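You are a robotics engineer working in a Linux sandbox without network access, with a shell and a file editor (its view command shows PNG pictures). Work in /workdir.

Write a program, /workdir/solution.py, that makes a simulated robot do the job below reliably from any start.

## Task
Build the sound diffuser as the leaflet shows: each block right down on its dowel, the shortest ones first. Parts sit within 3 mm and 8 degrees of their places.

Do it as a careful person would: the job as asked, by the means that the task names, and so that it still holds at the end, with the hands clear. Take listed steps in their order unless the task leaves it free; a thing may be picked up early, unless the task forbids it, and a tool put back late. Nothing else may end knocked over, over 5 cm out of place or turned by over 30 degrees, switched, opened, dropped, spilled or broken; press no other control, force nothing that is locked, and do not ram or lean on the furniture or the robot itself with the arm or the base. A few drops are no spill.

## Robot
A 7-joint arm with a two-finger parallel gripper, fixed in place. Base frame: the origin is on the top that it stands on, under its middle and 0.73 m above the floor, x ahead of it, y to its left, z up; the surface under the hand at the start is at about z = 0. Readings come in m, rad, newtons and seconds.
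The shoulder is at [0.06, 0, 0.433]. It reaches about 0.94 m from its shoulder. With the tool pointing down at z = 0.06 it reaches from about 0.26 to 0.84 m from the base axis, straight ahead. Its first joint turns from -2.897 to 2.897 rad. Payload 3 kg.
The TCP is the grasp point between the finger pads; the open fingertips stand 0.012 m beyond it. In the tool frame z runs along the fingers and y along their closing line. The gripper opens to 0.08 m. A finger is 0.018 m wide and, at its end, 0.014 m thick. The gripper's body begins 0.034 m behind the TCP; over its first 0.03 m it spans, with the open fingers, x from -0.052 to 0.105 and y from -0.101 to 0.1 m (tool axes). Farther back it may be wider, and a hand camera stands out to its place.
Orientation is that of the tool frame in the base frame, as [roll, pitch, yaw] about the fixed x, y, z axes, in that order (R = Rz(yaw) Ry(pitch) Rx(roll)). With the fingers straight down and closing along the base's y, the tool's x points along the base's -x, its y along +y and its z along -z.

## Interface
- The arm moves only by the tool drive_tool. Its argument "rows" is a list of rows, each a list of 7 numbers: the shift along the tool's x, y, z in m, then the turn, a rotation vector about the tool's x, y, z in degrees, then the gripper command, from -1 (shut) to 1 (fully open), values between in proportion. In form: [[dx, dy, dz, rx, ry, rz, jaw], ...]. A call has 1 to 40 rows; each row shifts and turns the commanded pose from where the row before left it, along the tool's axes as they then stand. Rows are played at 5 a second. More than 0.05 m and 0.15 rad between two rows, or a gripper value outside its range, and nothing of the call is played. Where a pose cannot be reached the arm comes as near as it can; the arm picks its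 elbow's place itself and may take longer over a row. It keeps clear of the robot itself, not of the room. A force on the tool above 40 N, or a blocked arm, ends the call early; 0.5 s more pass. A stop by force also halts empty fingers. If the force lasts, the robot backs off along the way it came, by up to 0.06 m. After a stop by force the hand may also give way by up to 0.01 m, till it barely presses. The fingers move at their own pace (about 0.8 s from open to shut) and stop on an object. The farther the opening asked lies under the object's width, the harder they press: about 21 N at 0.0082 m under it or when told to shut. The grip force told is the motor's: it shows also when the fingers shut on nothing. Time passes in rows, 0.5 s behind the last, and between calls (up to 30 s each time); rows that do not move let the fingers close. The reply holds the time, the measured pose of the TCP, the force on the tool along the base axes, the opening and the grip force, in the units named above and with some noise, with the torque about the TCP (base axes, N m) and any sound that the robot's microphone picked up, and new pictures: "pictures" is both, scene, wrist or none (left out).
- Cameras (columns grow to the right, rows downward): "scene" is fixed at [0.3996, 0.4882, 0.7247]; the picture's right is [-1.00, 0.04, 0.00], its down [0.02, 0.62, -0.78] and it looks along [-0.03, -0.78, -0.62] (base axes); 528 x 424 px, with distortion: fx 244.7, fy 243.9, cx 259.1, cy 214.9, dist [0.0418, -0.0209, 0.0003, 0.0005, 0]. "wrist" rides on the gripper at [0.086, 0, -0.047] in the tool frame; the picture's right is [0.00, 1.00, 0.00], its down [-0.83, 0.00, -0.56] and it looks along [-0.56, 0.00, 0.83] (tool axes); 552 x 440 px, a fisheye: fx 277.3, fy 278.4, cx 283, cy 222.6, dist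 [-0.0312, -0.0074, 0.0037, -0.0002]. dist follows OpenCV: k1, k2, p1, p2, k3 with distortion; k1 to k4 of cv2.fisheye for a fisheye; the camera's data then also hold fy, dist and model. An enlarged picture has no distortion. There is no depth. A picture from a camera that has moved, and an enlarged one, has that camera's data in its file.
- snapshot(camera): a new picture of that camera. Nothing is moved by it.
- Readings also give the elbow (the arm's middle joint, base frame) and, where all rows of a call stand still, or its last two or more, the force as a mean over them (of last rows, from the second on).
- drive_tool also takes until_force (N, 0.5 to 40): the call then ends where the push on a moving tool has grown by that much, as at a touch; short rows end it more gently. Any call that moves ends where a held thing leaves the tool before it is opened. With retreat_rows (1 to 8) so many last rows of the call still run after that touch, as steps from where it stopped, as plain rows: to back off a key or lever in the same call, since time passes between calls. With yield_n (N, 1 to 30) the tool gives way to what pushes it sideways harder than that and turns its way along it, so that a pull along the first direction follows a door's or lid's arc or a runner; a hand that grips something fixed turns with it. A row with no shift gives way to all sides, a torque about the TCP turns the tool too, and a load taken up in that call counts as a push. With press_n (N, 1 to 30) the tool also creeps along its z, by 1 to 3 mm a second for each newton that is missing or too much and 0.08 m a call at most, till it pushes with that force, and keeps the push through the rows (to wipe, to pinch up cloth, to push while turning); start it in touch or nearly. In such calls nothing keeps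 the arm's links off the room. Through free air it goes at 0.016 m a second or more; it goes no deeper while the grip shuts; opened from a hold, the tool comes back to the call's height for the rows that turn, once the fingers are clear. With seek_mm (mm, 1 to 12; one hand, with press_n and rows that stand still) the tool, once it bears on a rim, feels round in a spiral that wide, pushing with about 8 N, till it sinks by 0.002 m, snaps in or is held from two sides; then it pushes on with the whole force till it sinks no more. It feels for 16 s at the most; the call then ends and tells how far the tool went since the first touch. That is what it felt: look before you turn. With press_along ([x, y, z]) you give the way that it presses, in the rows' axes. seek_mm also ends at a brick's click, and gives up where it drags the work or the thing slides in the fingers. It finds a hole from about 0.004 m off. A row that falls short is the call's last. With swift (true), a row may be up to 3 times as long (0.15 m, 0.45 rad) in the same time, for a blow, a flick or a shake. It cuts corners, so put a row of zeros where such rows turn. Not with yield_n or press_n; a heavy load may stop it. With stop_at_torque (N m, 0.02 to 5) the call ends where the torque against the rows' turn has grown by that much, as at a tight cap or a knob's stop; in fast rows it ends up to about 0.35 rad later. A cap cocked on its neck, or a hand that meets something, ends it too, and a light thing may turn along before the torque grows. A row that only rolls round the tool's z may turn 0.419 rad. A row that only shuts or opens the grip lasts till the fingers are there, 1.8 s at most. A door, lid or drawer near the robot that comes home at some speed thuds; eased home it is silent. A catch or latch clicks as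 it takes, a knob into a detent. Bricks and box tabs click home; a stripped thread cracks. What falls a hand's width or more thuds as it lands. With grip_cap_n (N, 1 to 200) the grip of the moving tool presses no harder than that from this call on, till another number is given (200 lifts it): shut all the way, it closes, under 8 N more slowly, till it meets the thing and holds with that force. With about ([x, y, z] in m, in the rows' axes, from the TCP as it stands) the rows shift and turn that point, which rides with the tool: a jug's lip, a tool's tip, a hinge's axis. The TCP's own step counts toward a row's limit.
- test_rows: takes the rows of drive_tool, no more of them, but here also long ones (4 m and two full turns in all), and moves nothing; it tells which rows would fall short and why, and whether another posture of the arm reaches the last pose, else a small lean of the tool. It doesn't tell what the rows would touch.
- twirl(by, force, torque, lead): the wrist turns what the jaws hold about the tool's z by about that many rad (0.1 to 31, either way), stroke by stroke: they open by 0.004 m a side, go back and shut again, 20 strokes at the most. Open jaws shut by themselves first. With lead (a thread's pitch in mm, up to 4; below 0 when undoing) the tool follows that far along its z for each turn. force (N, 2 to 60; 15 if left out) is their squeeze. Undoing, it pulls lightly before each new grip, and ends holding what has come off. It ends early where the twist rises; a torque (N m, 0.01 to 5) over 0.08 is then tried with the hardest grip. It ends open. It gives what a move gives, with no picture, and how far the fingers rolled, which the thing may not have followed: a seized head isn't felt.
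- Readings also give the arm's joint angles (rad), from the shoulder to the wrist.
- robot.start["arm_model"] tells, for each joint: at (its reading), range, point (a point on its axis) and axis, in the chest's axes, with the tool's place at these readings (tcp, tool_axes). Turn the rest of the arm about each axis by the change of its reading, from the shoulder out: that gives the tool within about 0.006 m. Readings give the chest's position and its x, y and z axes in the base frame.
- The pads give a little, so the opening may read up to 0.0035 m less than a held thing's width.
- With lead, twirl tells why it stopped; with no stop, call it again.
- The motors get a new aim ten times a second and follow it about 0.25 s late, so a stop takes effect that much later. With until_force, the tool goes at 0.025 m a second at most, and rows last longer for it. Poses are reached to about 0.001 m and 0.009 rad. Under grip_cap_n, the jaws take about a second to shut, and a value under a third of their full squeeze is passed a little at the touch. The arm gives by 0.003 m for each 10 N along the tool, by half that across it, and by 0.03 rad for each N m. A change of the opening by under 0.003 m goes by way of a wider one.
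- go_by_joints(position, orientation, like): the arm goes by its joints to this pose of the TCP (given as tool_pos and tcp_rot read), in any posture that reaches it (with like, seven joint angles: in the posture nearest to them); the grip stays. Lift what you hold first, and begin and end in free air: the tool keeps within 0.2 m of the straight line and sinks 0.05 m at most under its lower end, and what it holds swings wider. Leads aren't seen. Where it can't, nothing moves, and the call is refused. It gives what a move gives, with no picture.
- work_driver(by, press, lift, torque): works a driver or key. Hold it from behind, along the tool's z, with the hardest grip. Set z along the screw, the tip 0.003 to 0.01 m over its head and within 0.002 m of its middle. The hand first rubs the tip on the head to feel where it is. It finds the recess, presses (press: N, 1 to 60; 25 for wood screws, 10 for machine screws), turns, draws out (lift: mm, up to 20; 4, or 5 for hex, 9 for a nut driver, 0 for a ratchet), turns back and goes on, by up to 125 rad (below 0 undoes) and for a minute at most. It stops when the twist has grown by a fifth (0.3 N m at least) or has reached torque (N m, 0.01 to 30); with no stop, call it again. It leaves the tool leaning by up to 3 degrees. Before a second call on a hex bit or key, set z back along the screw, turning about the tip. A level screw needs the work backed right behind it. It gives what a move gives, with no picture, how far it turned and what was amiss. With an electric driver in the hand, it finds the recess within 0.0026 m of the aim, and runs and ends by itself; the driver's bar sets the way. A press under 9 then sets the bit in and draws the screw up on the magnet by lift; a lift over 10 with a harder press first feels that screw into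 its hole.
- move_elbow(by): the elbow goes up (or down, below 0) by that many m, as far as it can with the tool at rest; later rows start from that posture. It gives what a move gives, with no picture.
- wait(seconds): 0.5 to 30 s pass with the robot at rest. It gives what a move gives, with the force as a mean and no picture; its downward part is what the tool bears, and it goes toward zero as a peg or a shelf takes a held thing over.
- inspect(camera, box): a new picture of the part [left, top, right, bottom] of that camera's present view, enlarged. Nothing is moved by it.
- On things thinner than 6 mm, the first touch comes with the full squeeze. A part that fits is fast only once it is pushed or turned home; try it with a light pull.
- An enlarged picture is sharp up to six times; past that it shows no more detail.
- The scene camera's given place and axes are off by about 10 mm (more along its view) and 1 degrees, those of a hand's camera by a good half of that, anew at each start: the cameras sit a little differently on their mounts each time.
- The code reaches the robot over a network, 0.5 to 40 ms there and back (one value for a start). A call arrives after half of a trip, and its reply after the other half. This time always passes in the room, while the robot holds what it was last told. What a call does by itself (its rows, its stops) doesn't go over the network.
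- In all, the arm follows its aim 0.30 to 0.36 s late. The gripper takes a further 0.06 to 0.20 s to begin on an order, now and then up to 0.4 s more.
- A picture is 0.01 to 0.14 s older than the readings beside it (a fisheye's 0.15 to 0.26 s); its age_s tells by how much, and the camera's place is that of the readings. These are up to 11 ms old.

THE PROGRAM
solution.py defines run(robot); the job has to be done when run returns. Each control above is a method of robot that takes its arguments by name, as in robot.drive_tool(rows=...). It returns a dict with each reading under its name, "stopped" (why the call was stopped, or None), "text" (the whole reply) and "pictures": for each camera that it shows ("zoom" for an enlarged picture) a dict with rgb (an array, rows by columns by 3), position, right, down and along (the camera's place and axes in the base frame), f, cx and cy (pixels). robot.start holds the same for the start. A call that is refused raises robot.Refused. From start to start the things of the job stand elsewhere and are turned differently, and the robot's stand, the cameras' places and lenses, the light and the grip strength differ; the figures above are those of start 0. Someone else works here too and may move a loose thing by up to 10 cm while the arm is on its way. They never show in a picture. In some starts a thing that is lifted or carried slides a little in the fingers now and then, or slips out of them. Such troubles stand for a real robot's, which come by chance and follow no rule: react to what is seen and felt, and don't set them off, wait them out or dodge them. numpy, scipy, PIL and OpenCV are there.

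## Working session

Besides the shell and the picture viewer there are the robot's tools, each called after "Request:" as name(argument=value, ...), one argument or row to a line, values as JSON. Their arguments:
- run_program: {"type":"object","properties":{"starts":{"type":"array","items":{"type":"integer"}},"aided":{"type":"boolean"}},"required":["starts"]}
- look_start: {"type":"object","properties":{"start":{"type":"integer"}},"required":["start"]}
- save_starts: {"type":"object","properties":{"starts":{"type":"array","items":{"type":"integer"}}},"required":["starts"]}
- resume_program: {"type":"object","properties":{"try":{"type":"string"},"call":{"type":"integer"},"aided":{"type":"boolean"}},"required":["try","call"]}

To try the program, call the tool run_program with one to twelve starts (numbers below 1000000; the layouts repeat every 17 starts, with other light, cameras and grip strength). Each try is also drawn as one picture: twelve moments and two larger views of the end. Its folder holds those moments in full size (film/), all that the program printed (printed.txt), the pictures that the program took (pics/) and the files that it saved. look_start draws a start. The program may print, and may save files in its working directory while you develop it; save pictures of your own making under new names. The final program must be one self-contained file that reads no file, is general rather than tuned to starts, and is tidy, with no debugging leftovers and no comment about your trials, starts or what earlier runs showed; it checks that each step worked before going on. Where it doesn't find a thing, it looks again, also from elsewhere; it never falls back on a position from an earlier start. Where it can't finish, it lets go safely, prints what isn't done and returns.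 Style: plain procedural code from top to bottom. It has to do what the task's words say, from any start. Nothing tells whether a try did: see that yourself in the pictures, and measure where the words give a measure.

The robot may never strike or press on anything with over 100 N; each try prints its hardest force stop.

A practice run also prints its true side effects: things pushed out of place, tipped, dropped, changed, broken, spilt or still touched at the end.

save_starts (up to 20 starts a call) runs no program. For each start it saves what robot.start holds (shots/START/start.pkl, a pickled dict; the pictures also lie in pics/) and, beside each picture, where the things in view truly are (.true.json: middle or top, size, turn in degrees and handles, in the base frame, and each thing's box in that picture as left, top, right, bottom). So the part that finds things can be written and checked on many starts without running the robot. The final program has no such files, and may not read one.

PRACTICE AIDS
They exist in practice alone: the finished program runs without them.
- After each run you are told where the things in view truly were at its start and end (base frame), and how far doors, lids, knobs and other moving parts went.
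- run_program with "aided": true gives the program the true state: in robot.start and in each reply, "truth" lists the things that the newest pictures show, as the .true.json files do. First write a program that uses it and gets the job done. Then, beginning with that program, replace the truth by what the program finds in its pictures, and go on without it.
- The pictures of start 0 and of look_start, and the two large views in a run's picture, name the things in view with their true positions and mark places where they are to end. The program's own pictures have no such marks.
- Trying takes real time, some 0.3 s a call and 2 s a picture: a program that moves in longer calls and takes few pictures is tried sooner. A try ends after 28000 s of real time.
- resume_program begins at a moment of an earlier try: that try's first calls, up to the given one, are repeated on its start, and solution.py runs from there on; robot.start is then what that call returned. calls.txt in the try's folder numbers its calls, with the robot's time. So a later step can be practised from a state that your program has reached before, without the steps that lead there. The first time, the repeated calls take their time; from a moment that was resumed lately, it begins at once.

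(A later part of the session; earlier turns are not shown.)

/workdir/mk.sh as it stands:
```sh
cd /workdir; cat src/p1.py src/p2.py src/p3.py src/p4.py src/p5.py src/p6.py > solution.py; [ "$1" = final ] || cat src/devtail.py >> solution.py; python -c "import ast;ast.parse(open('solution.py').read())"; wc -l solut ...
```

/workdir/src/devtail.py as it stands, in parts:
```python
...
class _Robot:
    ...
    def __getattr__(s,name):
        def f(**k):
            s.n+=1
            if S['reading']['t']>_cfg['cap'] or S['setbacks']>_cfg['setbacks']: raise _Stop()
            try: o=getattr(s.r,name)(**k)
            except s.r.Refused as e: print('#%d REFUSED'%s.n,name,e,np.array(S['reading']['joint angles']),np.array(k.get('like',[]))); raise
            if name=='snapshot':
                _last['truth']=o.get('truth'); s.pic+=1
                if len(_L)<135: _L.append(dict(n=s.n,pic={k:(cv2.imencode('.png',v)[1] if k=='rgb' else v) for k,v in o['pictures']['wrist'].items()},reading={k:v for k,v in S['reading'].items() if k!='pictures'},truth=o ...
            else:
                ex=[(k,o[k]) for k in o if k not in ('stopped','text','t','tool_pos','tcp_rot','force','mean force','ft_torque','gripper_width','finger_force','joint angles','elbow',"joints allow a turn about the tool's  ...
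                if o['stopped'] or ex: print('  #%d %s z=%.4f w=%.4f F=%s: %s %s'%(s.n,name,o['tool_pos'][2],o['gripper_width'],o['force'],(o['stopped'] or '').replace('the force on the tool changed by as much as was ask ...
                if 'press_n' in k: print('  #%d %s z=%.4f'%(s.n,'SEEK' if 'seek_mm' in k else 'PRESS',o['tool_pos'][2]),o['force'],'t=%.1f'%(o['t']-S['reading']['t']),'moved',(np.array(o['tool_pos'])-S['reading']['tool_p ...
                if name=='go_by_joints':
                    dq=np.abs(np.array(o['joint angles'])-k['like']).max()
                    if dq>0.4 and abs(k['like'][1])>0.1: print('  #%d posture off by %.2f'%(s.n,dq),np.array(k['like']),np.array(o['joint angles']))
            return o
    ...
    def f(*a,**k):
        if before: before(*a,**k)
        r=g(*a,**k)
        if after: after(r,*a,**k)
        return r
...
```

Request:
run_program(
  starts=[100,101,102,103,104,105,106,107,108,109,110,111],
)

```text
start 100: the program ran to its end; ended at 937 s after 589 calls; force stops 0; side effects: none; picture: runs/023_start100/film.png
truly, at the start (base frame, m): cream diffuser block middle [0.322, 0.075, 0.024], turned -132.0 degrees; cream diffuser block middle [0.272, 0.024, 0.024], turned -136.0 degrees; cream diffuser block middle [0.221, -0.027, 0.024], turned -138.0 degrees; teal diffuser block middle [0.371, 0.027, 0.037], turned -139.0 degrees; teal diffuser block middle [0.32, -0.024, 0.037], turned -130.0 degrees; teal diffuser block middle [0.269, -0.075, 0.037], turned -133.0 degrees; teal diffuser block middle [0.419, -0.021, 0.037], turned -137.0 degrees; orange diffuser block middle [-0.049, -0.297, 0.049], turned -132.0 degrees; orange diffuser block middle [0.001, -0.246, 0.049], turned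 -140.0 degrees; orange diffuser block middle [-0.052, -0.396, 0.049], turned -137.0 degrees; brown diffuser block middle [-0.001, -0.345, 0.062], turned -134.0 degrees; brown diffuser block middle [0.05, -0.294, 0.062], turned -137.0 degrees; brown diffuser block middle [-0.004, -0.444, 0.062], turned -137.0 degrees; brown diffuser block middle [0.047, -0.393, 0.062], turned -137.0 degrees; diffuser leaflet middle [0.46, -0.118, 0.148], turned -135.0 degrees; iron heat dial middle [0.781, 0.315, 0.169], turned to 0.0 degrees (shut 0.0, open 270.0)
truly, at the end (base frame, m): cream diffuser block middle [0.389, 0.246, 0.033], turned -45.0 degrees; cream diffuser block middle [0.275, 0.301, 0.033], turned -44.0 degrees; cream diffuser block middle [0.276, 0.244, 0.033], turned 135.0 degrees; teal diffuser block middle [0.361, 0.217, 0.046], turned -135.0 degrees; teal diffuser block middle [0.305, 0.217, 0.046], turned -135.0 degrees; teal diffuser block middle [0.22, 0.244, 0.046], turned -45.0 degrees; teal diffuser block middle [0.332, 0.302, 0.046], turned -44.0 degrees; orange diffuser block middle [0.36, 0.273, 0.058], turned 45.0 degrees; orange diffuser block middle [0.304, 0.274, 0.058], turned 45.0 degrees; orange diffuser block middle [0.248, 0.273, 0.058], turned -44.0 degrees; orange diffuser block middle [0.305, 0.16, 0.058], turned -45.0 degrees; brown diffuser block middle [0.333, 0.189, 0.071], turned 45.0 degrees; brown diffuser block middle [0.248, 0.216, 0.071], turned -45.0 degrees; brown diffuser block middle [0.304, 0.33, 0.071], turned 46.0 degrees; brown diffuser block middle [0.332, 0.245, 0.071], turned -44.0 degrees; diffuser back plate middle [0.304, 0.245, 0.017], turned -45.0 degrees
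truly, parts that move: iron heat dial turns from 0 (shut) to 270 (open) degrees: 0 at the start, 0 to 0 on the way, 0 at the end; sliding door slides from 0 (shut) to 970 (open) mm: 970 at the start, 970 to 970 on the way, 970 at the end
Done: every block sits on its dowel.

start 101: the program ran to its end; ended at 1083 s after 661 calls; force stops 0; side effects: none; picture: runs/023_start101/film.png
truly, at the start (base frame, m): cream diffuser block middle [0.322, 0.075, 0.024], turned -132.0 degrees; cream diffuser block middle [0.272, 0.024, 0.024], turned -136.0 degrees; cream diffuser block middle [0.221, -0.027, 0.024], turned -138.0 degrees; teal diffuser block middle [0.371, 0.027, 0.037], turned -139.0 degrees; teal diffuser block middle [0.32, -0.024, 0.037], turned -130.0 degrees; teal diffuser block middle [0.269, -0.075, 0.037], turned -133.0 degrees; teal diffuser block middle [0.419, -0.021, 0.037], turned -137.0 degrees; orange diffuser block middle [-0.049, -0.297, 0.049], turned -132.0 degrees; orange diffuser block middle [0.001, -0.246, 0.049], turned -140.0 degrees; orange diffuser block middle [-0.052, -0.396, 0.049], turned -137.0 degrees; brown diffuser block middle [-0.001, -0.345, 0.062], turned -134.0 degrees; brown diffuser block middle [0.05, -0.294, 0.062], turned -137.0 degrees; brown diffuser block middle [-0.004, -0.444, 0.062], turned -137.0 degrees; brown diffuser block middle [0.047, -0.393, 0.062], turned -137.0 degrees; sliding door middle [0.325, -0.368, 0.311], slid to 0.97 (shut 0.0, open 0.97); diffuser back plate middle [0.159, -0.185, 0.026], turned -135.0 degrees
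truly, at the end (base frame, m): cream diffuser block middle [0.389, 0.244, 0.033], turned -45.0 degrees; cream diffuser block middle [0.275, 0.3, 0.033], turned 135.0 degrees; cream diffuser block middle [0.275, 0.244, 0.033], turned 136.0 degrees; teal diffuser block middle [0.332, 0.3, 0.046], turned -135.0 degrees; teal diffuser block middle [0.304, 0.215, 0.046], turned -134.0 degrees; teal diffuser block middle [0.219, 0.243, 0.046], turned -45.0 degrees; teal diffuser block middle [0.361, 0.216, 0.046], turned -45.0 degrees; orange diffuser block middle [0.36, 0.272, 0.058], turned 45.0 degrees; orange diffuser block middle [0.304, 0.272, 0.058], turned 46.0 degrees; orange diffuser block middle [0.247, 0.272, 0.058], turned -44.0 degrees; orange diffuser block middle [0.304, 0.159, 0.058], turned -45.0 degrees; brown diffuser block middle [0.248, 0.215, 0.071], turned -44.0 degrees; brown diffuser block middle [0.332, 0.187, 0.071], turned -45.0 degrees; brown diffuser block middle [0.303, 0.328, 0.071], turned 45.0 degrees; brown diffuser block middle [0.332, 0.244, 0.071], turned -44.0 degrees; diffuser back plate middle [0.304, 0.243, 0.017], turned -45.0 degrees
truly, parts that move: sliding door slides from 0 (shut) to 970 (open) mm: 970 at the start, 970 to 970 on the way, 970 at the end
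Setback: the cream part slipped out of the fingers.
Setback: a block is no longer where it was.
Setback: the brown part slipped out of the fingers.
Done: every block sits on its dowel.

start 102: the program ran to its end; ended at 1805 s after 1044 calls; force stops 0; side effects: none; picture: runs/023_start102/film.png
truly, at the start (base frame, m): cream diffuser block middle [0.322, 0.075, 0.024], turned -132.0 degrees; cream diffuser block middle [0.272, 0.024, 0.024], turned -136.0 degrees; cream diffuser block middle [0.221, -0.027, 0.024], turned -138.0 degrees; teal diffuser block middle [0.371, 0.027, 0.037], turned -139.0 degrees; teal diffuser block middle [0.32, -0.024, 0.037], turned -130.0 degrees; teal diffuser block middle [0.269, -0.075, 0.037], turned -133.0 degrees; teal diffuser block middle [0.419, -0.021, 0.037], turned -137.0 degrees; orange diffuser block middle [-0.109, -0.361, 0.049], turned -139.0 degrees; orange diffuser block middle [-0.049, -0.297, 0.049], turned -132.0 degrees; orange diffuser block middle [0.001, -0.246, 0.049], turned -140.0 degrees; orange diffuser block middle [-0.052, -0.396, 0.049], turned -137.0 degrees; brown diffuser block middle [-0.001, -0.345, 0.062], turned -134.0 degrees; brown diffuser block middle [0.05, -0.294, 0.062], turned -137.0 degrees; brown diffuser block middle [-0.004, -0.444, 0.062], turned -137.0 degrees; brown diffuser block middle [0.047, -0.393, 0.062], turned -137.0 degrees; sliding door middle [0.325, -0.368, 0.311], slid to 0.97 (shut 0.0, open 0.97)
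truly, at the end (base frame, m): cream diffuser block middle [0.387, 0.246, 0.033], turned -135.0 degrees; cream diffuser block middle [0.274, 0.302, 0.033], turned -45.0 degrees; cream diffuser block middle [0.274, 0.245, 0.033], turned 136.0 degrees; teal diffuser block middle [0.33, 0.302, 0.046], turned -44.0 degrees; teal diffuser block middle [0.359, 0.218, 0.046], turned -134.0 degrees; teal diffuser block middle [0.303, 0.217, 0.046], turned -45.0 degrees; teal diffuser block middle [0.218, 0.244, 0.046], turned -134.0 degrees; orange diffuser block middle [0.359, 0.274, 0.058], turned 45.0 degrees; orange diffuser block middle [0.302, 0.274, 0.058], turned 46.0 degrees; orange diffuser block middle [0.246, 0.273, 0.058], turned -44.0 degrees; orange diffuser block middle [0.303, 0.161, 0.058], turned -44.0 degrees; brown diffuser block middle [0.331, 0.189, 0.071], turned 45.0 degrees; brown diffuser block middle [0.246, 0.217, 0.071], turned 46.0 degrees; brown diffuser block middle [0.302, 0.33, 0.071], turned 45.0 degrees; brown diffuser block middle [0.331, 0.246, 0.071], turned -45.0 degrees; diffuser back plate middle [0.303, 0.245, 0.017], turned -45.0 degrees
truly, parts that move: sliding door slides from 0 (shut) to 970 (open) mm: 970 at the start, 970 to 970 on the way, 970 at the end; iron heat dial turns from 0 (shut) to 270 (open) degrees: 0 at the start, 0 to 0 on the way, 0 at the end
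Setback: the teal part slipped out of the fingers.
Setback: no clear route was found.
Setback: the teal block would not go on to its dowel.
Setback: the orange part slipped out of the fingers.
Setback: the arm met something on its way.
Setback: no clear route was found.
Setback: a block is no longer where it was.
Setback: no clear route was found.
Setback: the orange part slipped out of the fingers.
Setback: the brown part slipped out of the fingers.
Done: every block sits on its dowel.

start 103: the program ran to its end; ended at 941 s after 564 calls; force stops 0; side effects: none; picture: runs/023_start103/film.png
truly, at the start (base frame, m): cream diffuser block middle [0.322, 0.075, 0.024], turned -132.0 degrees; cream diffuser block middle [0.272, 0.024, 0.024], turned -136.0 degrees; cream diffuser block middle [0.221, -0.027, 0.024], turned -138.0 degrees; teal diffuser block middle [0.371, 0.027, 0.037], turned -139.0 degrees; teal diffuser block middle [0.32, -0.024, 0.037], turned -130.0 degrees; teal diffuser block middle [0.269, -0.075, 0.037], turned -133.0 degrees; teal diffuser block middle [0.419, -0.021, 0.037], turned -137.0 degrees; orange diffuser block middle [-0.119, -0.366, 0.049], turned 59.0 degrees; orange diffuser block middle [-0.049, -0.297, 0.049], turned -132.0 degrees; orange diffuser block middle [0.001, -0.246, 0.049], turned -140.0 degrees; orange diffuser block middle [-0.052, -0.396, 0.049], turned -137.0 degrees; brown diffuser block middle [-0.001, -0.345, 0.062], turned -134.0 degrees; brown diffuser block middle [0.05, -0.294, 0.062], turned -137.0 degrees; brown diffuser block middle [0.0, -0.461, 0.062], turned -28.0 degrees; brown diffuser block middle [0.047, -0.393, 0.062], turned -137.0 degrees; sliding door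 middle [0.325, -0.368, 0.311], slid to 0.97 (shut 0.0, open 0.97)
truly, at the end (base frame, m): cream diffuser block middle [0.389, 0.248, 0.033], turned -135.0 degrees; cream diffuser block middle [0.276, 0.303, 0.033], turned -45.0 degrees; cream diffuser block middle [0.276, 0.247, 0.033], turned 135.0 degrees; teal diffuser block middle [0.361, 0.219, 0.046], turned -135.0 degrees; teal diffuser block middle [0.305, 0.219, 0.046], turned -135.0 degrees; teal diffuser block middle [0.219, 0.246, 0.046], turned -45.0 degrees; teal diffuser block middle [0.332, 0.304, 0.046], turned -44.0 degrees; orange diffuser block middle [0.361, 0.276, 0.058], turned -134.0 degrees; orange diffuser block middle [0.304, 0.276, 0.058], turned 45.0 degrees; orange diffuser block middle [0.304, 0.162, 0.058], turned -44.0 degrees; orange diffuser block middle [0.247, 0.275, 0.058], turned 45.0 degrees; brown diffuser block middle [0.332, 0.191, 0.071], turned 45.0 degrees; brown diffuser block middle [0.248, 0.218, 0.071], turned -45.0 degrees; brown diffuser block middle [0.304, 0.332, 0.071], turned 135.0 degrees; brown diffuser block middle [0.332, 0.247, 0.071], turned -44.0 degrees; diffuser back plate middle [0.304, 0.247, 0.017], turned -45.0 degrees
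truly, parts that move: sliding door slides from 0 (shut) to 970 (open) mm: 970 at the start, 970 to 970 on the way, 970 at the end; iron heat dial turns from 0 (shut) to 270 (open) degrees: 0 at the start, 0 to 0 on the way, 0 at the end
Done: every block sits on its dowel.

start 104: the program ran to its end; ended at 1004 s after 621 calls; force stops 0; side effects: none; picture: runs/023_start104/film.png
truly, at the start (base frame, m): cream diffuser block middle [0.322, 0.075, 0.024], turned -132.0 degrees; cream diffuser block middle [0.272, 0.024, 0.024], turned -136.0 degrees; cream diffuser block middle [0.221, -0.027, 0.024], turned -138.0 degrees; teal diffuser block middle [0.398, 0.043, 0.037], turned 138.0 degrees; teal diffuser block middle [0.32, -0.024, 0.037], turned -130.0 degrees; teal diffuser block middle [0.269, -0.075, 0.037], turned -133.0 degrees; teal diffuser block middle [0.445, 0.006, 0.037], turned -112.0 degrees; orange diffuser block middle [-0.049, -0.297, 0.049], turned -132.0 degrees; orange diffuser block middle [0.001, -0.246, 0.049], turned -140.0 degrees; orange diffuser block middle [-0.052, -0.396, 0.049], turned -137.0 degrees; brown diffuser block middle [-0.001, -0.345, 0.062], turned -134.0 degrees; brown diffuser block middle [0.049, -0.294, 0.062], turned -137.0 degrees; brown diffuser block middle [-0.021, -0.451, 0.062], turned -171.0 degrees; brown diffuser block middle [0.047, -0.393, 0.062], turned -137.0 degrees; sliding door middle [0.324, -0.368, 0.311], slid to 0.97 (shut 0.0, open 0.97); diffuser leaflet middle [0.46, -0.118, 0.148], turned -135.0 degrees
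truly, at the end (base frame, m): cream diffuser block middle [0.388, 0.246, 0.033], turned -134.0 degrees; cream diffuser block middle [0.274, 0.302, 0.033], turned -44.0 degrees; cream diffuser block middle [0.274, 0.245, 0.033], turned 135.0 degrees; teal diffuser block middle [0.33, 0.302, 0.046], turned 136.0 degrees; teal diffuser block middle [0.303, 0.217, 0.046], turned -136.0 degrees; teal diffuser block middle [0.218, 0.245, 0.046], turned -44.0 degrees; teal diffuser block middle [0.36, 0.217, 0.046], turned -45.0 degrees; orange diffuser block middle [0.359, 0.274, 0.058], turned 45.0 degrees; orange diffuser block middle [0.302, 0.274, 0.058], turned 46.0 degrees; orange diffuser block middle [0.246, 0.273, 0.058], turned -44.0 degrees; orange diffuser block middle [0.304, 0.16, 0.058], turned 135.0 degrees; brown diffuser block middle [0.332, 0.189, 0.071], turned 45.0 degrees; brown diffuser block middle [0.246, 0.217, 0.071], turned 45.0 degrees; brown diffuser block middle [0.302, 0.33, 0.071], turned -44.0 degrees; brown diffuser block middle [0.331, 0.246, 0.071], turned -45.0 degrees; diffuser back plate middle [0.303, 0.245, 0.017], turned -45.0 degrees
truly, parts that move: sliding door slides from 0 (shut) to 970 (open) mm: 970 at the start, 970 to 970 on the way, 970 at the end
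Setback: the orange part slipped out of the fingers.
Setback: the brown part slipped out of the fingers.
Done: every block sits on its dowel.

start 105: the program ran to its end; ended at 1212 s after 735 calls; force stops 0; side effects: none; picture: runs/023_start105/film.png
truly, at the start (base frame, m): cream diffuser block middle [0.322, 0.075, 0.024], turned -132.0 degrees; cream diffuser block middle [0.272, 0.024, 0.024], turned -136.0 degrees; cream diffuser block middle [0.221, -0.027, 0.024], turned -138.0 degrees; teal diffuser block middle [0.356, 0.016, 0.037], turned 138.0 degrees; teal diffuser block middle [0.32, -0.024, 0.037], turned -130.0 degrees; teal diffuser block middle [0.269, -0.075, 0.037], turned -133.0 degrees; teal diffuser block middle [0.419, -0.021, 0.037], turned -137.0 degrees; orange diffuser block middle [-0.049, -0.297, 0.049], turned -132.0 degrees; orange diffuser block middle [0.001, -0.246, 0.049], turned -140.0 degrees; orange diffuser block middle [-0.052, -0.396, 0.049], turned -137.0 degrees; brown diffuser block middle [-0.001, -0.345, 0.062], turned -134.0 degrees; brown diffuser block middle [0.049, -0.294, 0.062], turned -137.0 degrees; brown diffuser block middle [-0.004, -0.444, 0.062], turned -137.0 degrees; brown diffuser block middle [0.047, -0.393, 0.062], turned -137.0 degrees; sliding door middle [0.324, -0.368, 0.311], slid to 0.97 (shut 0.0, open 0.97); diffuser leaflet middle [0.46, -0.118, 0.148], turned -135.0 degrees
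truly, at the end (base frame, m): cream diffuser block middle [0.388, 0.248, 0.033], turned -44.0 degrees; cream diffuser block middle [0.274, 0.303, 0.033], turned -44.0 degrees; cream diffuser block middle [0.275, 0.247, 0.033], turned 137.0 degrees; teal diffuser block middle [0.36, 0.22, 0.046], turned 136.0 degrees; teal diffuser block middle [0.304, 0.219, 0.046], turned -134.0 degrees; teal diffuser block middle [0.218, 0.246, 0.046], turned -44.0 degrees; teal diffuser block middle [0.331, 0.304, 0.046], turned -44.0 degrees; orange diffuser block middle [0.359, 0.276, 0.058], turned 46.0 degrees; orange diffuser block middle [0.303, 0.276, 0.058], turned 46.0 degrees; orange diffuser block middle [0.246, 0.275, 0.058], turned -45.0 degrees; orange diffuser block middle [0.305, 0.162, 0.058], turned -44.0 degrees; brown diffuser block middle [0.247, 0.218, 0.071], turned -134.0 degrees; brown diffuser block middle [0.332, 0.191, 0.071], turned 46.0 degrees; brown diffuser block middle [0.302, 0.332, 0.071], turned 46.0 degrees; brown diffuser block middle [0.331, 0.248, 0.071], turned -44.0 degrees; diffuser back plate middle [0.303, 0.247, 0.017], turned -44.0 degrees
truly, parts that move: sliding door slides from 0 (shut) to 970 (open) mm: 970 at the start, 970 to 970 on the way, 970 at the end
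Setback: the brown part slipped out of the fingers.
Setback: the brown part slipped out of the fingers.
Setback: the brown part slipped out of the fingers.
Done: every block sits on its dowel.

start 106: the program ran to its end; ended at 669 s after 374 calls; force stops 0; side effects: none; picture: runs/023_start106/film.png
truly, at the start (base frame, m): cream diffuser block middle [0.322, 0.075, 0.024], turned -132.0 degrees; cream diffuser block middle [0.272, 0.024, 0.024], turned -136.0 degrees; cream diffuser block middle [0.221, -0.027, 0.024], turned -138.0 degrees; teal diffuser block middle [0.371, 0.027, 0.037], turned -139.0 degrees; teal diffuser block middle [0.332, -0.028, 0.037], turned -8.0 degrees; teal diffuser block middle [0.269, -0.075, 0.037], turned -133.0 degrees; teal diffuser block middle [0.419, -0.021, 0.037], turned -137.0 degrees; orange diffuser block middle [-0.1, -0.348, 0.049], turned -138.0 degrees; orange diffuser block middle [-0.049, -0.297, 0.049], turned -132.0 degrees; orange diffuser block middle [0.001, -0.246, 0.049], turned -140.0 degrees; orange diffuser block middle [-0.052, -0.396, 0.049], turned -137.0 degrees; brown diffuser block middle [-0.001, -0.345, 0.062], turned -134.0 degrees; brown diffuser block middle [0.05, -0.294, 0.062], turned -137.0 degrees; brown diffuser block middle [-0.004, -0.444, 0.062], turned -137.0 degrees; brown diffuser block middle [0.047, -0.393, 0.062], turned -137.0 degrees; sliding door middle [0.325, -0.368, 0.311], slid to 0.97 (shut 0.0, open 0.97)
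truly, at the end (base frame, m): cream diffuser block middle [0.389, 0.245, 0.033], turned -136.0 degrees; cream diffuser block middle [0.277, 0.303, 0.033], turned -45.0 degrees; cream diffuser block middle [0.277, 0.246, 0.033], turned 135.0 degrees; teal diffuser block middle [0.361, 0.218, 0.046], turned -135.0 degrees; teal diffuser block middle [0.305, 0.218, 0.046], turned 45.0 degrees; teal diffuser block middle [0.186, 0.129, 0.019], turned -44.0 degrees; teal diffuser block middle [0.333, 0.303, 0.046], turned -135.0 degrees; orange diffuser block middle [-0.049, -0.297, 0.049], turned -132.0 degrees; orange diffuser block middle [0.001, -0.246, 0.049], turned -140.0 degrees; brown diffuser block middle [-0.001, -0.345, 0.062], turned -134.0 degrees; brown diffuser block middle [0.05, -0.294, 0.062], turned -137.0 degrees; diffuser back plate middle [0.305, 0.246, 0.017], turned -45.0 degrees; diffuser leaflet middle [0.46, -0.118, 0.148], turned -135.0 degrees; diffuser jig board middle [0.159, -0.185, 0.011], turned -135.0 degrees
truly, parts that move: sliding door slides from 0 (shut) to 970 (open) mm: 970 at the start, 970 to 970 on the way, 970 at the end
Setback: the teal part slipped out of the fingers.
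Setback: the fingers did not close on the teal part.
Setback: the fingers did not close on the teal part.
Setback: the fingers did not close on the teal part.
Setback: the fingers did not close on the teal part.
Setback: the fingers did not close on the teal part.
Setback: the fingers did not close on the teal part.
Not done: 1 teal, 4 orange, 4 brown blocks are not known to sit on their dowels.

start 107: the program ran to its end; ended at 1073 s after 669 calls; force stops 0; side effects: none; picture: runs/023_start107/film.png
truly, at the start (base frame, m): cream diffuser block middle [0.322, 0.075, 0.024], turned -132.0 degrees; cream diffuser block middle [0.272, 0.024, 0.024], turned -136.0 degrees; cream diffuser block middle [0.221, -0.027, 0.024], turned -138.0 degrees; teal diffuser block middle [0.371, 0.027, 0.037], turned -139.0 degrees; teal diffuser block middle [0.322, -0.014, 0.037], turned 6.0 degrees; teal diffuser block middle [0.269, -0.075, 0.037], turned -133.0 degrees; teal diffuser block middle [0.419, -0.021, 0.037], turned -137.0 degrees; orange diffuser block middle [-0.1, -0.348, 0.049], turned -138.0 degrees; orange diffuser block middle [-0.049, -0.297, 0.049], turned -132.0 degrees; orange diffuser block middle [0.001, -0.246, 0.049], turned -140.0 degrees; orange diffuser block middle [-0.052, -0.396, 0.049], turned -137.0 degrees; brown diffuser block middle [-0.001, -0.345, 0.062], turned -134.0 degrees; brown diffuser block middle [0.049, -0.294, 0.062], turned -137.0 degrees; brown diffuser block middle [-0.004, -0.444, 0.062], turned -137.0 degrees; brown diffuser block middle [0.047, -0.393, 0.062], turned -137.0 degrees; sliding door middle [0.324, -0.368, 0.311], slid to 0.97 (shut 0.0, open 0.97)
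truly, at the end (base frame, m): cream diffuser block middle [0.388, 0.247, 0.033], turned -134.0 degrees; cream diffuser block middle [0.275, 0.302, 0.033], turned -45.0 degrees; cream diffuser block middle [0.275, 0.246, 0.033], turned 136.0 degrees; teal diffuser block middle [0.361, 0.218, 0.046], turned -134.0 degrees; teal diffuser block middle [0.304, 0.218, 0.046], turned 46.0 degrees; teal diffuser block middle [0.219, 0.245, 0.046], turned -45.0 degrees; teal diffuser block middle [0.331, 0.303, 0.046], turned -44.0 degrees; orange diffuser block middle [0.36, 0.275, 0.058], turned 46.0 degrees; orange diffuser block middle [0.303, 0.274, 0.058], turned 45.0 degrees; orange diffuser block middle [0.247, 0.274, 0.058], turned -45.0 degrees; orange diffuser block middle [0.305, 0.161, 0.058], turned -135.0 degrees; brown diffuser block middle [0.332, 0.19, 0.071], turned 46.0 degrees; brown diffuser block middle [0.248, 0.217, 0.071], turned -44.0 degrees; brown diffuser block middle [0.303, 0.331, 0.071], turned 46.0 degrees; brown diffuser block middle [0.332, 0.246, 0.071], turned -45.0 degrees; diffuser back plate middle [0.304, 0.246, 0.017], turned -44.0 degrees
truly, parts that move: sliding door slides from 0 (shut) to 970 (open) mm: 970 at the start, 970 to 970 on the way, 970 at the end
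Setback: the teal part slipped out of the fingers.
Setback: the orange part slipped out of the fingers.
Done: every block sits on its dowel.

start 108: the program ran to its end; ended at 1037 s after 625 calls; force stops 0; side effects: none; picture: runs/023_start108/film.png
truly, at the start (base frame, m): cream diffuser block middle [0.339, 0.084, 0.024], turned -145.0 degrees; cream diffuser block middle [0.272, 0.024, 0.024], turned -136.0 degrees; cream diffuser block middle [0.221, -0.027, 0.024], turned -138.0 degrees; teal diffuser block middle [0.371, 0.027, 0.037], turned -139.0 degrees; teal diffuser block middle [0.32, -0.024, 0.037], turned -130.0 degrees; teal diffuser block middle [0.269, -0.075, 0.037], turned -133.0 degrees; teal diffuser block middle [0.419, -0.021, 0.037], turned -137.0 degrees; orange diffuser block middle [-0.049, -0.297, 0.049], turned -132.0 degrees; orange diffuser block middle [0.001, -0.246, 0.049], turned -140.0 degrees; orange diffuser block middle [-0.052, -0.396, 0.049], turned -137.0 degrees; brown diffuser block middle [-0.001, -0.345, 0.062], turned -134.0 degrees; brown diffuser block middle [0.05, -0.294, 0.062], turned -137.0 degrees; brown diffuser block middle [-0.004, -0.444, 0.062], turned -137.0 degrees; brown diffuser block middle [0.047, -0.393, 0.062], turned -137.0 degrees; iron heat dial middle [0.781, 0.315, 0.169], turned to 0.0 degrees (shut 0.0, open 270.0); iron middle [0.792, 0.325, 0.166], turned -135.0 degrees
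truly, at the end (base frame, m): cream diffuser block middle [0.384, 0.252, 0.033], turned -135.0 degrees; cream diffuser block middle [0.27, 0.308, 0.033], turned -44.0 degrees; cream diffuser block middle [0.27, 0.252, 0.033], turned 135.0 degrees; teal diffuser block middle [0.356, 0.224, 0.046], turned -135.0 degrees; teal diffuser block middle [0.299, 0.224, 0.046], turned -134.0 degrees; teal diffuser block middle [0.214, 0.251, 0.046], turned -45.0 degrees; teal diffuser block middle [0.327, 0.308, 0.046], turned -134.0 degrees; orange diffuser block middle [0.355, 0.28, 0.058], turned 45.0 degrees; orange diffuser block middle [0.299, 0.28, 0.058], turned 46.0 degrees; orange diffuser block middle [0.243, 0.28, 0.058], turned -45.0 degrees; orange diffuser block middle [0.299, 0.167, 0.058], turned -44.0 degrees; brown diffuser block middle [0.328, 0.195, 0.071], turned 45.0 degrees; brown diffuser block middle [0.243, 0.223, 0.071], turned -45.0 degrees; brown diffuser block middle [0.298, 0.336, 0.071], turned 45.0 degrees; brown diffuser block middle [0.327, 0.252, 0.071], turned 45.0 degrees; diffuser back plate middle [0.299, 0.252, 0.017], turned -45.0 degrees
truly, parts that move: iron heat dial turns from 0 (shut) to 270 (open) degrees: 0 at the start, 0 to 0 on the way, 0 at the end; sliding door slides from 0 (shut) to 970 (open) mm: 970 at the start, 970 to 970 on the way, 970 at the end
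Setback: the plate part slipped out of the fingers.
Setback: the orange part slipped out of the fingers.
Done: every block sits on its dowel.

start 109: the program ran to its end; ended at 933 s after 572 calls; force stops 0; side effects: none; picture: runs/023_start109/film.png
truly, at the start (base frame, m): cream diffuser block middle [0.322, 0.075, 0.024], turned -132.0 degrees; cream diffuser block middle [0.272, 0.024, 0.024], turned -136.0 degrees; cream diffuser block middle [0.221, -0.027, 0.024], turned -138.0 degrees; teal diffuser block middle [0.371, 0.027, 0.037], turned -139.0 degrees; teal diffuser block middle [0.32, -0.024, 0.037], turned -130.0 degrees; teal diffuser block middle [0.269, -0.075, 0.037], turned -133.0 degrees; teal diffuser block middle [0.419, -0.021, 0.037], turned -137.0 degrees; orange diffuser block middle [-0.049, -0.297, 0.049], turned -132.0 degrees; orange diffuser block middle [0.001, -0.246, 0.049], turned -140.0 degrees; orange diffuser block middle [-0.052, -0.396, 0.049], turned -137.0 degrees; brown diffuser block middle [-0.001, -0.345, 0.062], turned -134.0 degrees; brown diffuser block middle [0.049, -0.294, 0.062], turned -137.0 degrees; brown diffuser block middle [-0.059, -0.472, 0.062], turned -27.0 degrees; brown diffuser block middle [0.047, -0.393, 0.062], turned -137.0 degrees; sliding door middle [0.324, -0.368, 0.311], slid to 0.97 (shut 0.0, open 0.97); diffuser leaflet middle [0.46, -0.118, 0.148], turned -135.0 degrees
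truly, at the end (base frame, m): cream diffuser block middle [0.389, 0.245, 0.033], turned -134.0 degrees; cream diffuser block middle [0.276, 0.3, 0.033], turned -45.0 degrees; cream diffuser block middle [0.276, 0.244, 0.033], turned 135.0 degrees; teal diffuser block middle [0.361, 0.216, 0.046], turned -135.0 degrees; teal diffuser block middle [0.305, 0.216, 0.046], turned -135.0 degrees; teal diffuser block middle [0.22, 0.243, 0.046], turned -45.0 degrees; teal diffuser block middle [0.332, 0.301, 0.046], turned -45.0 degrees; orange diffuser block middle [0.36, 0.273, 0.058], turned 45.0 degrees; orange diffuser block middle [0.247, 0.272, 0.058], turned 45.0 degrees; orange diffuser block middle [0.305, 0.159, 0.058], turned -44.0 degrees; orange diffuser block middle [0.304, 0.272, 0.058], turned 45.0 degrees; brown diffuser block middle [0.333, 0.188, 0.071], turned 46.0 degrees; brown diffuser block middle [0.248, 0.216, 0.071], turned -45.0 degrees; brown diffuser block middle [0.304, 0.329, 0.071], turned 135.0 degrees; brown diffuser block middle [0.333, 0.245, 0.071], turned -44.0 degrees; diffuser back plate middle [0.304, 0.244, 0.017], turned -45.0 degrees
truly, parts that move: sliding door slides from 0 (shut) to 970 (open) mm: 970 at the start, 970 to 970 on the way, 970 at the end
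Done: every block sits on its dowel.

start 110: the program ran to its end; ended at 982 s after 581 calls; force stops 0; side effects: none; picture: runs/023_start110/film.png
truly, at the start (base frame, m): cream diffuser block middle [0.322, 0.075, 0.024], turned -132.0 degrees; cream diffuser block middle [0.272, 0.024, 0.024], turned -136.0 degrees; cream diffuser block middle [0.221, -0.027, 0.024], turned -138.0 degrees; teal diffuser block middle [0.371, 0.027, 0.037], turned -139.0 degrees; teal diffuser block middle [0.339, -0.024, 0.037], turned 21.0 degrees; teal diffuser block middle [0.269, -0.075, 0.037], turned -133.0 degrees; teal diffuser block middle [0.429, 0.003, 0.037], turned 113.0 degrees; orange diffuser block middle [-0.049, -0.297, 0.049], turned -132.0 degrees; orange diffuser block middle [0.001, -0.246, 0.049], turned -140.0 degrees; orange diffuser block middle [-0.052, -0.396, 0.049], turned -137.0 degrees; brown diffuser block middle [-0.001, -0.345, 0.062], turned -134.0 degrees; brown diffuser block middle [0.05, -0.294, 0.062], turned -137.0 degrees; brown diffuser block middle [-0.004, -0.444, 0.062], turned -137.0 degrees; brown diffuser block middle [0.047, -0.393, 0.062], turned -137.0 degrees; sliding door middle [0.325, -0.368, 0.311], slid to 0.97 (shut 0.0, open 0.97); diffuser back plate middle [0.159, -0.185, 0.026], turned -135.0 degrees
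truly, at the end (base frame, m): cream diffuser block middle [0.386, 0.248, 0.033], turned -135.0 degrees; cream diffuser block middle [0.273, 0.305, 0.033], turned -45.0 degrees; cream diffuser block middle [0.273, 0.248, 0.033], turned 135.0 degrees; teal diffuser block middle [0.357, 0.219, 0.046], turned -135.0 degrees; teal diffuser block middle [0.301, 0.22, 0.046], turned 44.0 degrees; teal diffuser block middle [0.216, 0.248, 0.046], turned -46.0 degrees; teal diffuser block middle [0.33, 0.305, 0.046], turned 135.0 degrees; orange diffuser block middle [0.358, 0.276, 0.058], turned 45.0 degrees; orange diffuser block middle [0.301, 0.277, 0.058], turned 45.0 degrees; orange diffuser block middle [0.244, 0.276, 0.058], turned -45.0 degrees; orange diffuser block middle [0.3, 0.163, 0.058], turned -45.0 degrees; brown diffuser block middle [0.329, 0.191, 0.071], turned 45.0 degrees; brown diffuser block middle [0.244, 0.22, 0.071], turned -45.0 degrees; brown diffuser block middle [0.301, 0.333, 0.071], turned 45.0 degrees; brown diffuser block middle [0.329, 0.248, 0.071], turned 45.0 degrees; diffuser back plate middle [0.301, 0.248, 0.017], turned -45.0 degrees
truly, parts that move: sliding door slides from 0 (shut) to 970 (open) mm: 970 at the start, 970 to 970 on the way, 970 at the end
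Setback: a block is no longer where it was.
Done: every block sits on its dowel.

start 111: the program ran to its end; ended at 911 s after 571 calls; force stops 0; side effects: none; picture: runs/023_start111/film.png
truly, at the start (base frame, m): cream diffuser block middle [0.322, 0.075, 0.024], turned -132.0 degrees; cream diffuser block middle [0.272, 0.024, 0.024], turned -136.0 degrees; cream diffuser block middle [0.221, -0.027, 0.024], turned -138.0 degrees; teal diffuser block middle [0.371, 0.027, 0.037], turned -139.0 degrees; teal diffuser block middle [0.32, -0.024, 0.037], turned -130.0 degrees; teal diffuser block middle [0.269, -0.075, 0.037], turned -133.0 degrees; teal diffuser block middle [0.419, -0.021, 0.037], turned -137.0 degrees; orange diffuser block middle [-0.049, -0.297, 0.049], turned -132.0 degrees; orange diffuser block middle [0.001, -0.246, 0.049], turned -140.0 degrees; orange diffuser block middle [-0.052, -0.396, 0.049], turned -137.0 degrees; brown diffuser block middle [-0.001, -0.345, 0.062], turned -134.0 degrees; brown diffuser block middle [0.049, -0.294, 0.062], turned -137.0 degrees; brown diffuser block middle [-0.004, -0.444, 0.062], turned -137.0 degrees; brown diffuser block middle [0.047, -0.393, 0.062], turned -137.0 degrees; sliding door middle [0.324, -0.368, 0.311], slid to 0.97 (shut 0.0, open 0.97); diffuser leaflet middle [0.46, -0.118, 0.148], turned -135.0 degrees
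truly, at the end (base frame, m): cream diffuser block middle [0.391, 0.245, 0.033], turned -134.0 degrees; cream diffuser block middle [0.278, 0.3, 0.033], turned -45.0 degrees; cream diffuser block middle [0.278, 0.244, 0.033], turned 135.0 degrees; teal diffuser block middle [0.363, 0.216, 0.046], turned -135.0 degrees; teal diffuser block middle [0.306, 0.216, 0.046], turned -135.0 degrees; teal diffuser block middle [0.222, 0.244, 0.046], turned -45.0 degrees; teal diffuser block middle [0.334, 0.301, 0.046], turned -45.0 degrees; orange diffuser block middle [0.363, 0.273, 0.058], turned 45.0 degrees; orange diffuser block middle [0.306, 0.272, 0.058], turned 45.0 degrees; orange diffuser block middle [0.249, 0.272, 0.058], turned -45.0 degrees; orange diffuser block middle [0.306, 0.16, 0.058], turned -45.0 degrees; brown diffuser block middle [0.335, 0.188, 0.071], turned 45.0 degrees; brown diffuser block middle [0.25, 0.216, 0.071], turned -45.0 degrees; brown diffuser block middle [0.305, 0.329, 0.071], turned 45.0 degrees; brown diffuser block middle [0.334, 0.245, 0.071], turned -44.0 degrees; diffuser back plate middle [0.306, 0.244, 0.017], turned -45.0 degrees
truly, parts that move: sliding door slides from 0 (shut) to 970 (open) mm: 970 at the start, 970 to 970 on the way, 970 at the end
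Done: every block sits on its dowel.
```

View /workdir/runs/023_start106/film.png

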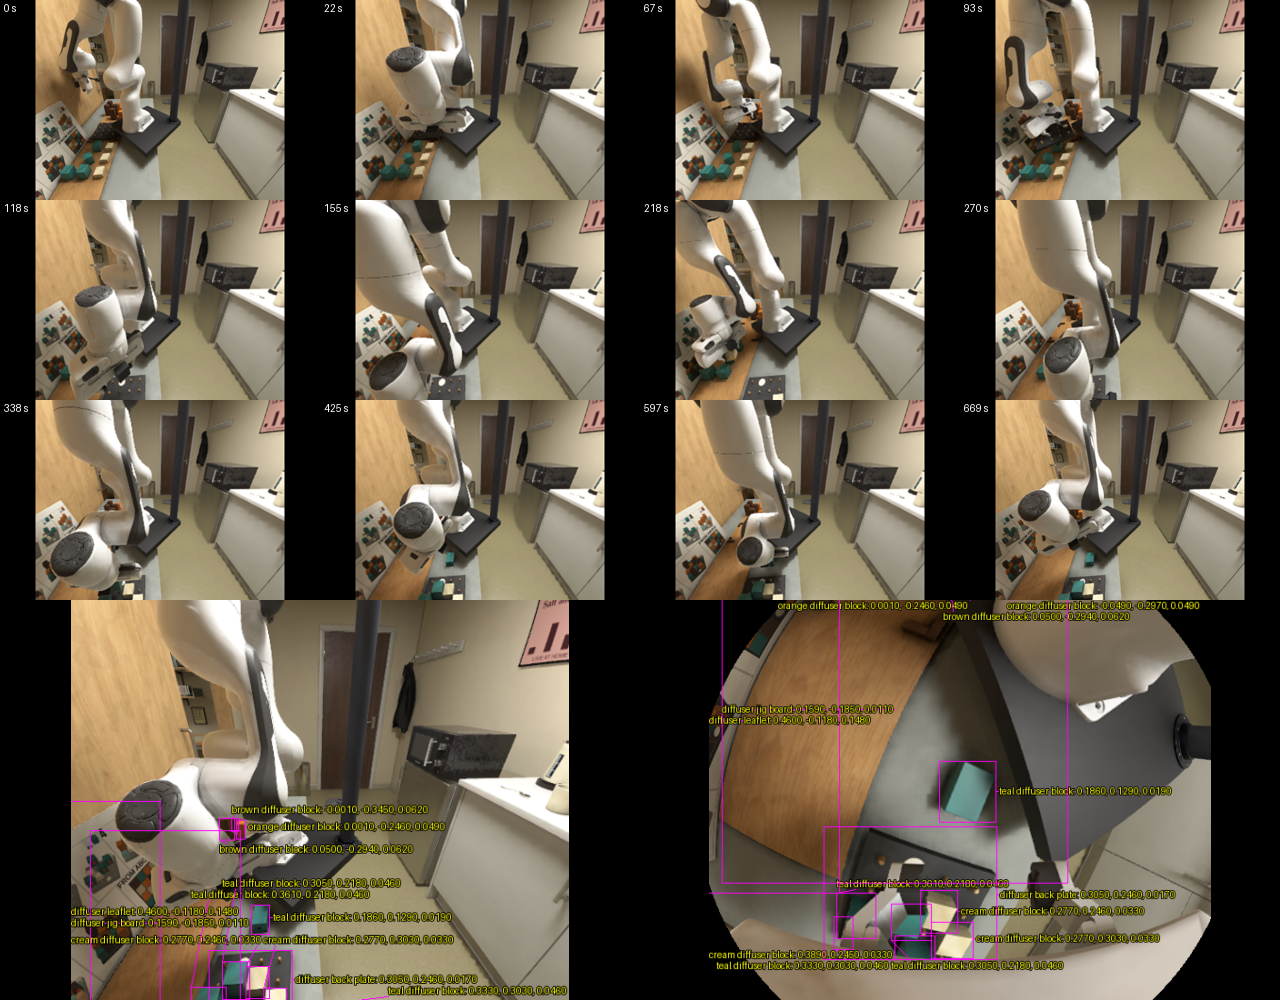

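```bash
cd /workdir; cp solution.py good_023.py; ls runs/023_start106/pics | tail -50 | tr '\n' ' '; sed -n '215,300p' runs/023_start106/calls.txt | awk '{printf "%s:%s:%s ",$1,$2,substr($4,1,4)}'
```

```text
312_wrist.json 312_wrist.png 317_wrist.json 317_wrist.png 325_wrist.json 325_wrist.png 329_wrist.json 329_wrist.png 332_wrist.json 332_wrist.png 335_wrist.json 335_wrist.png 340_wrist.json 340_wrist.png 348_wrist.json 348_wrist.png 351_wrist.json 351_wrist.png 354_wrist.json 354_wrist.png 358_wrist.json 358_wrist.png 362_wrist.json 362_wrist.png 371_wrist.json 371_wrist.png 374_wrist.json 374_wrist.png 377_wrist.json 377_wrist.png 380_wrist.json 380_wrist.png 384_wrist.json 384_wrist.png 393_wrist.json 393_wrist.png 396_wrist.json 396_wrist.png 399_wrist.json 399_wrist.png 402_wrist.json 402_wrist.png 407_wrist.json 407_wrist.png 415_wrist.json 415_wrist.png 418_wrist.json 418_wrist.png 422_wrist.json 422_wrist.png 215:336.4:snap 216:338.2:driv 217:339.6:driv 218:341.4:driv 219:343.4:driv 220:345.4:driv 221:347.4:driv 222:351.9:driv 223:353.6:driv 224:355.2:driv 225:356.2:wait 226:356.2:snap 227:358.6:driv 228:361.1:go_b 229:362.1:wait 230:362.1:snap 231:364.0:driv 232:366.8:driv 233:368.4:driv 234:370.2:driv 235:372.1:go_b 236:373.4:go_b 237:374.6:go_b 238:376.9:go_b 239:380.1:driv 240:382.1:go_b 241:383.1:wait 242:383.1:snap 243:386.3:go_b 244:387.3:wait 245:387.3:snap 246:389.6:go_b 247:390.7:wait 248:390.7:snap 249:394.0:go_b 250:395.1:wait 251:395.1:snap 252:403.6:driv 253:408.3:go_b 254:409.3:wait 255:409.3:snap 256:413.6:driv 257:414.6:driv 258:416.5:driv 259:418.1:driv 260:422.7:driv 261:424.9:go_b 262:425.9:wait 263:425.9:snap 264:429.6:go_b 265:430.6:wait 266:430.6:snap 267:433.0:go_b 268:434.0:wait 269:434.0:snap 270:440.4:go_b 271:441.4:wait 272:441.4:snap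 273:448.4:driv 274:453.6:go_b 275:454.6:wait 276:454.7:snap 277:458.9:driv 278:460.8:driv 279:462.4:driv 280:464.0:driv 281:468.8:driv 282:470.7:go_b 283:471.7:wait 284:471.7:snap 285:474.6:go_b 286:475.7:wait 287:475.7:snap 288:479.9:go_b 289:480.9:wait 290:480.9:snap 291:489.2:go_b 292:490.2:wait 293:490.2:snap 294:498.4:driv 295:503.4:go_b 296:504.4:wait 297:504.4:snap 298:508.5:driv 299:510.1:driv 300:511.9:driv 
```

```bash
cd /workdir; echo '{"cap":2600,"setbacks":7,"aim":0.0}' > cfg.json; sed -i 's/len(_L)<135/len(_L)<190/' src/devtail.py; sh mk.sh; cat mont.py | head -20; python - <<'E'
import cv2,numpy as np,glob
fs=sorted(glob.glob('/workdir/runs/023_start106/pics/*_wrist.png'))
sel=[f for f in fs if int(f.split('/')[-1][:3])>=270][:12]
ims=[cv2.putText(cv2.resize(cv2.imread(f),None,fx=.6,fy=.6),f.split('/')[-1][:3],(5,20),0,.7,(0,255,255),2) for f in sel]
cv2.imwrite('/workdir/v/a.png',np.vstack([np.hstack(ims[i:i+4]) for i in range(0,12,4)]))
E
```

```text
2041 solution.py
import pickle,cv2,numpy as np
for name,rng in (('a',range(0,6)),('b',range(6,12)),('c',range(12,17))):
  for cam in ('scene','wrist'):
    ims=[]
    for i in rng:
        s=pickle.load(open(f'shots/{i}/start.pkl','rb'))
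        im=np.ascontiguousarray(s['pictures'][cam]['rgb'][:,:,::-1]); print(i,cam,im.shape,s['tool_pos'],s['tcp_rot'],s['pictures'][cam]['position'])
        im=cv2.resize(im,(552,440))
        cv2.putText(im,str(i),(5,25),0,0.8,(0,255,255),2); ims.append(im)
    while len(ims)<6: ims.append(ims[0]*0)
    cv2.imwrite(f'v/m_{cam}_{name}.png',np.vstack([np.hstack(ims[:3]),np.hstack(ims[3:])]))
```

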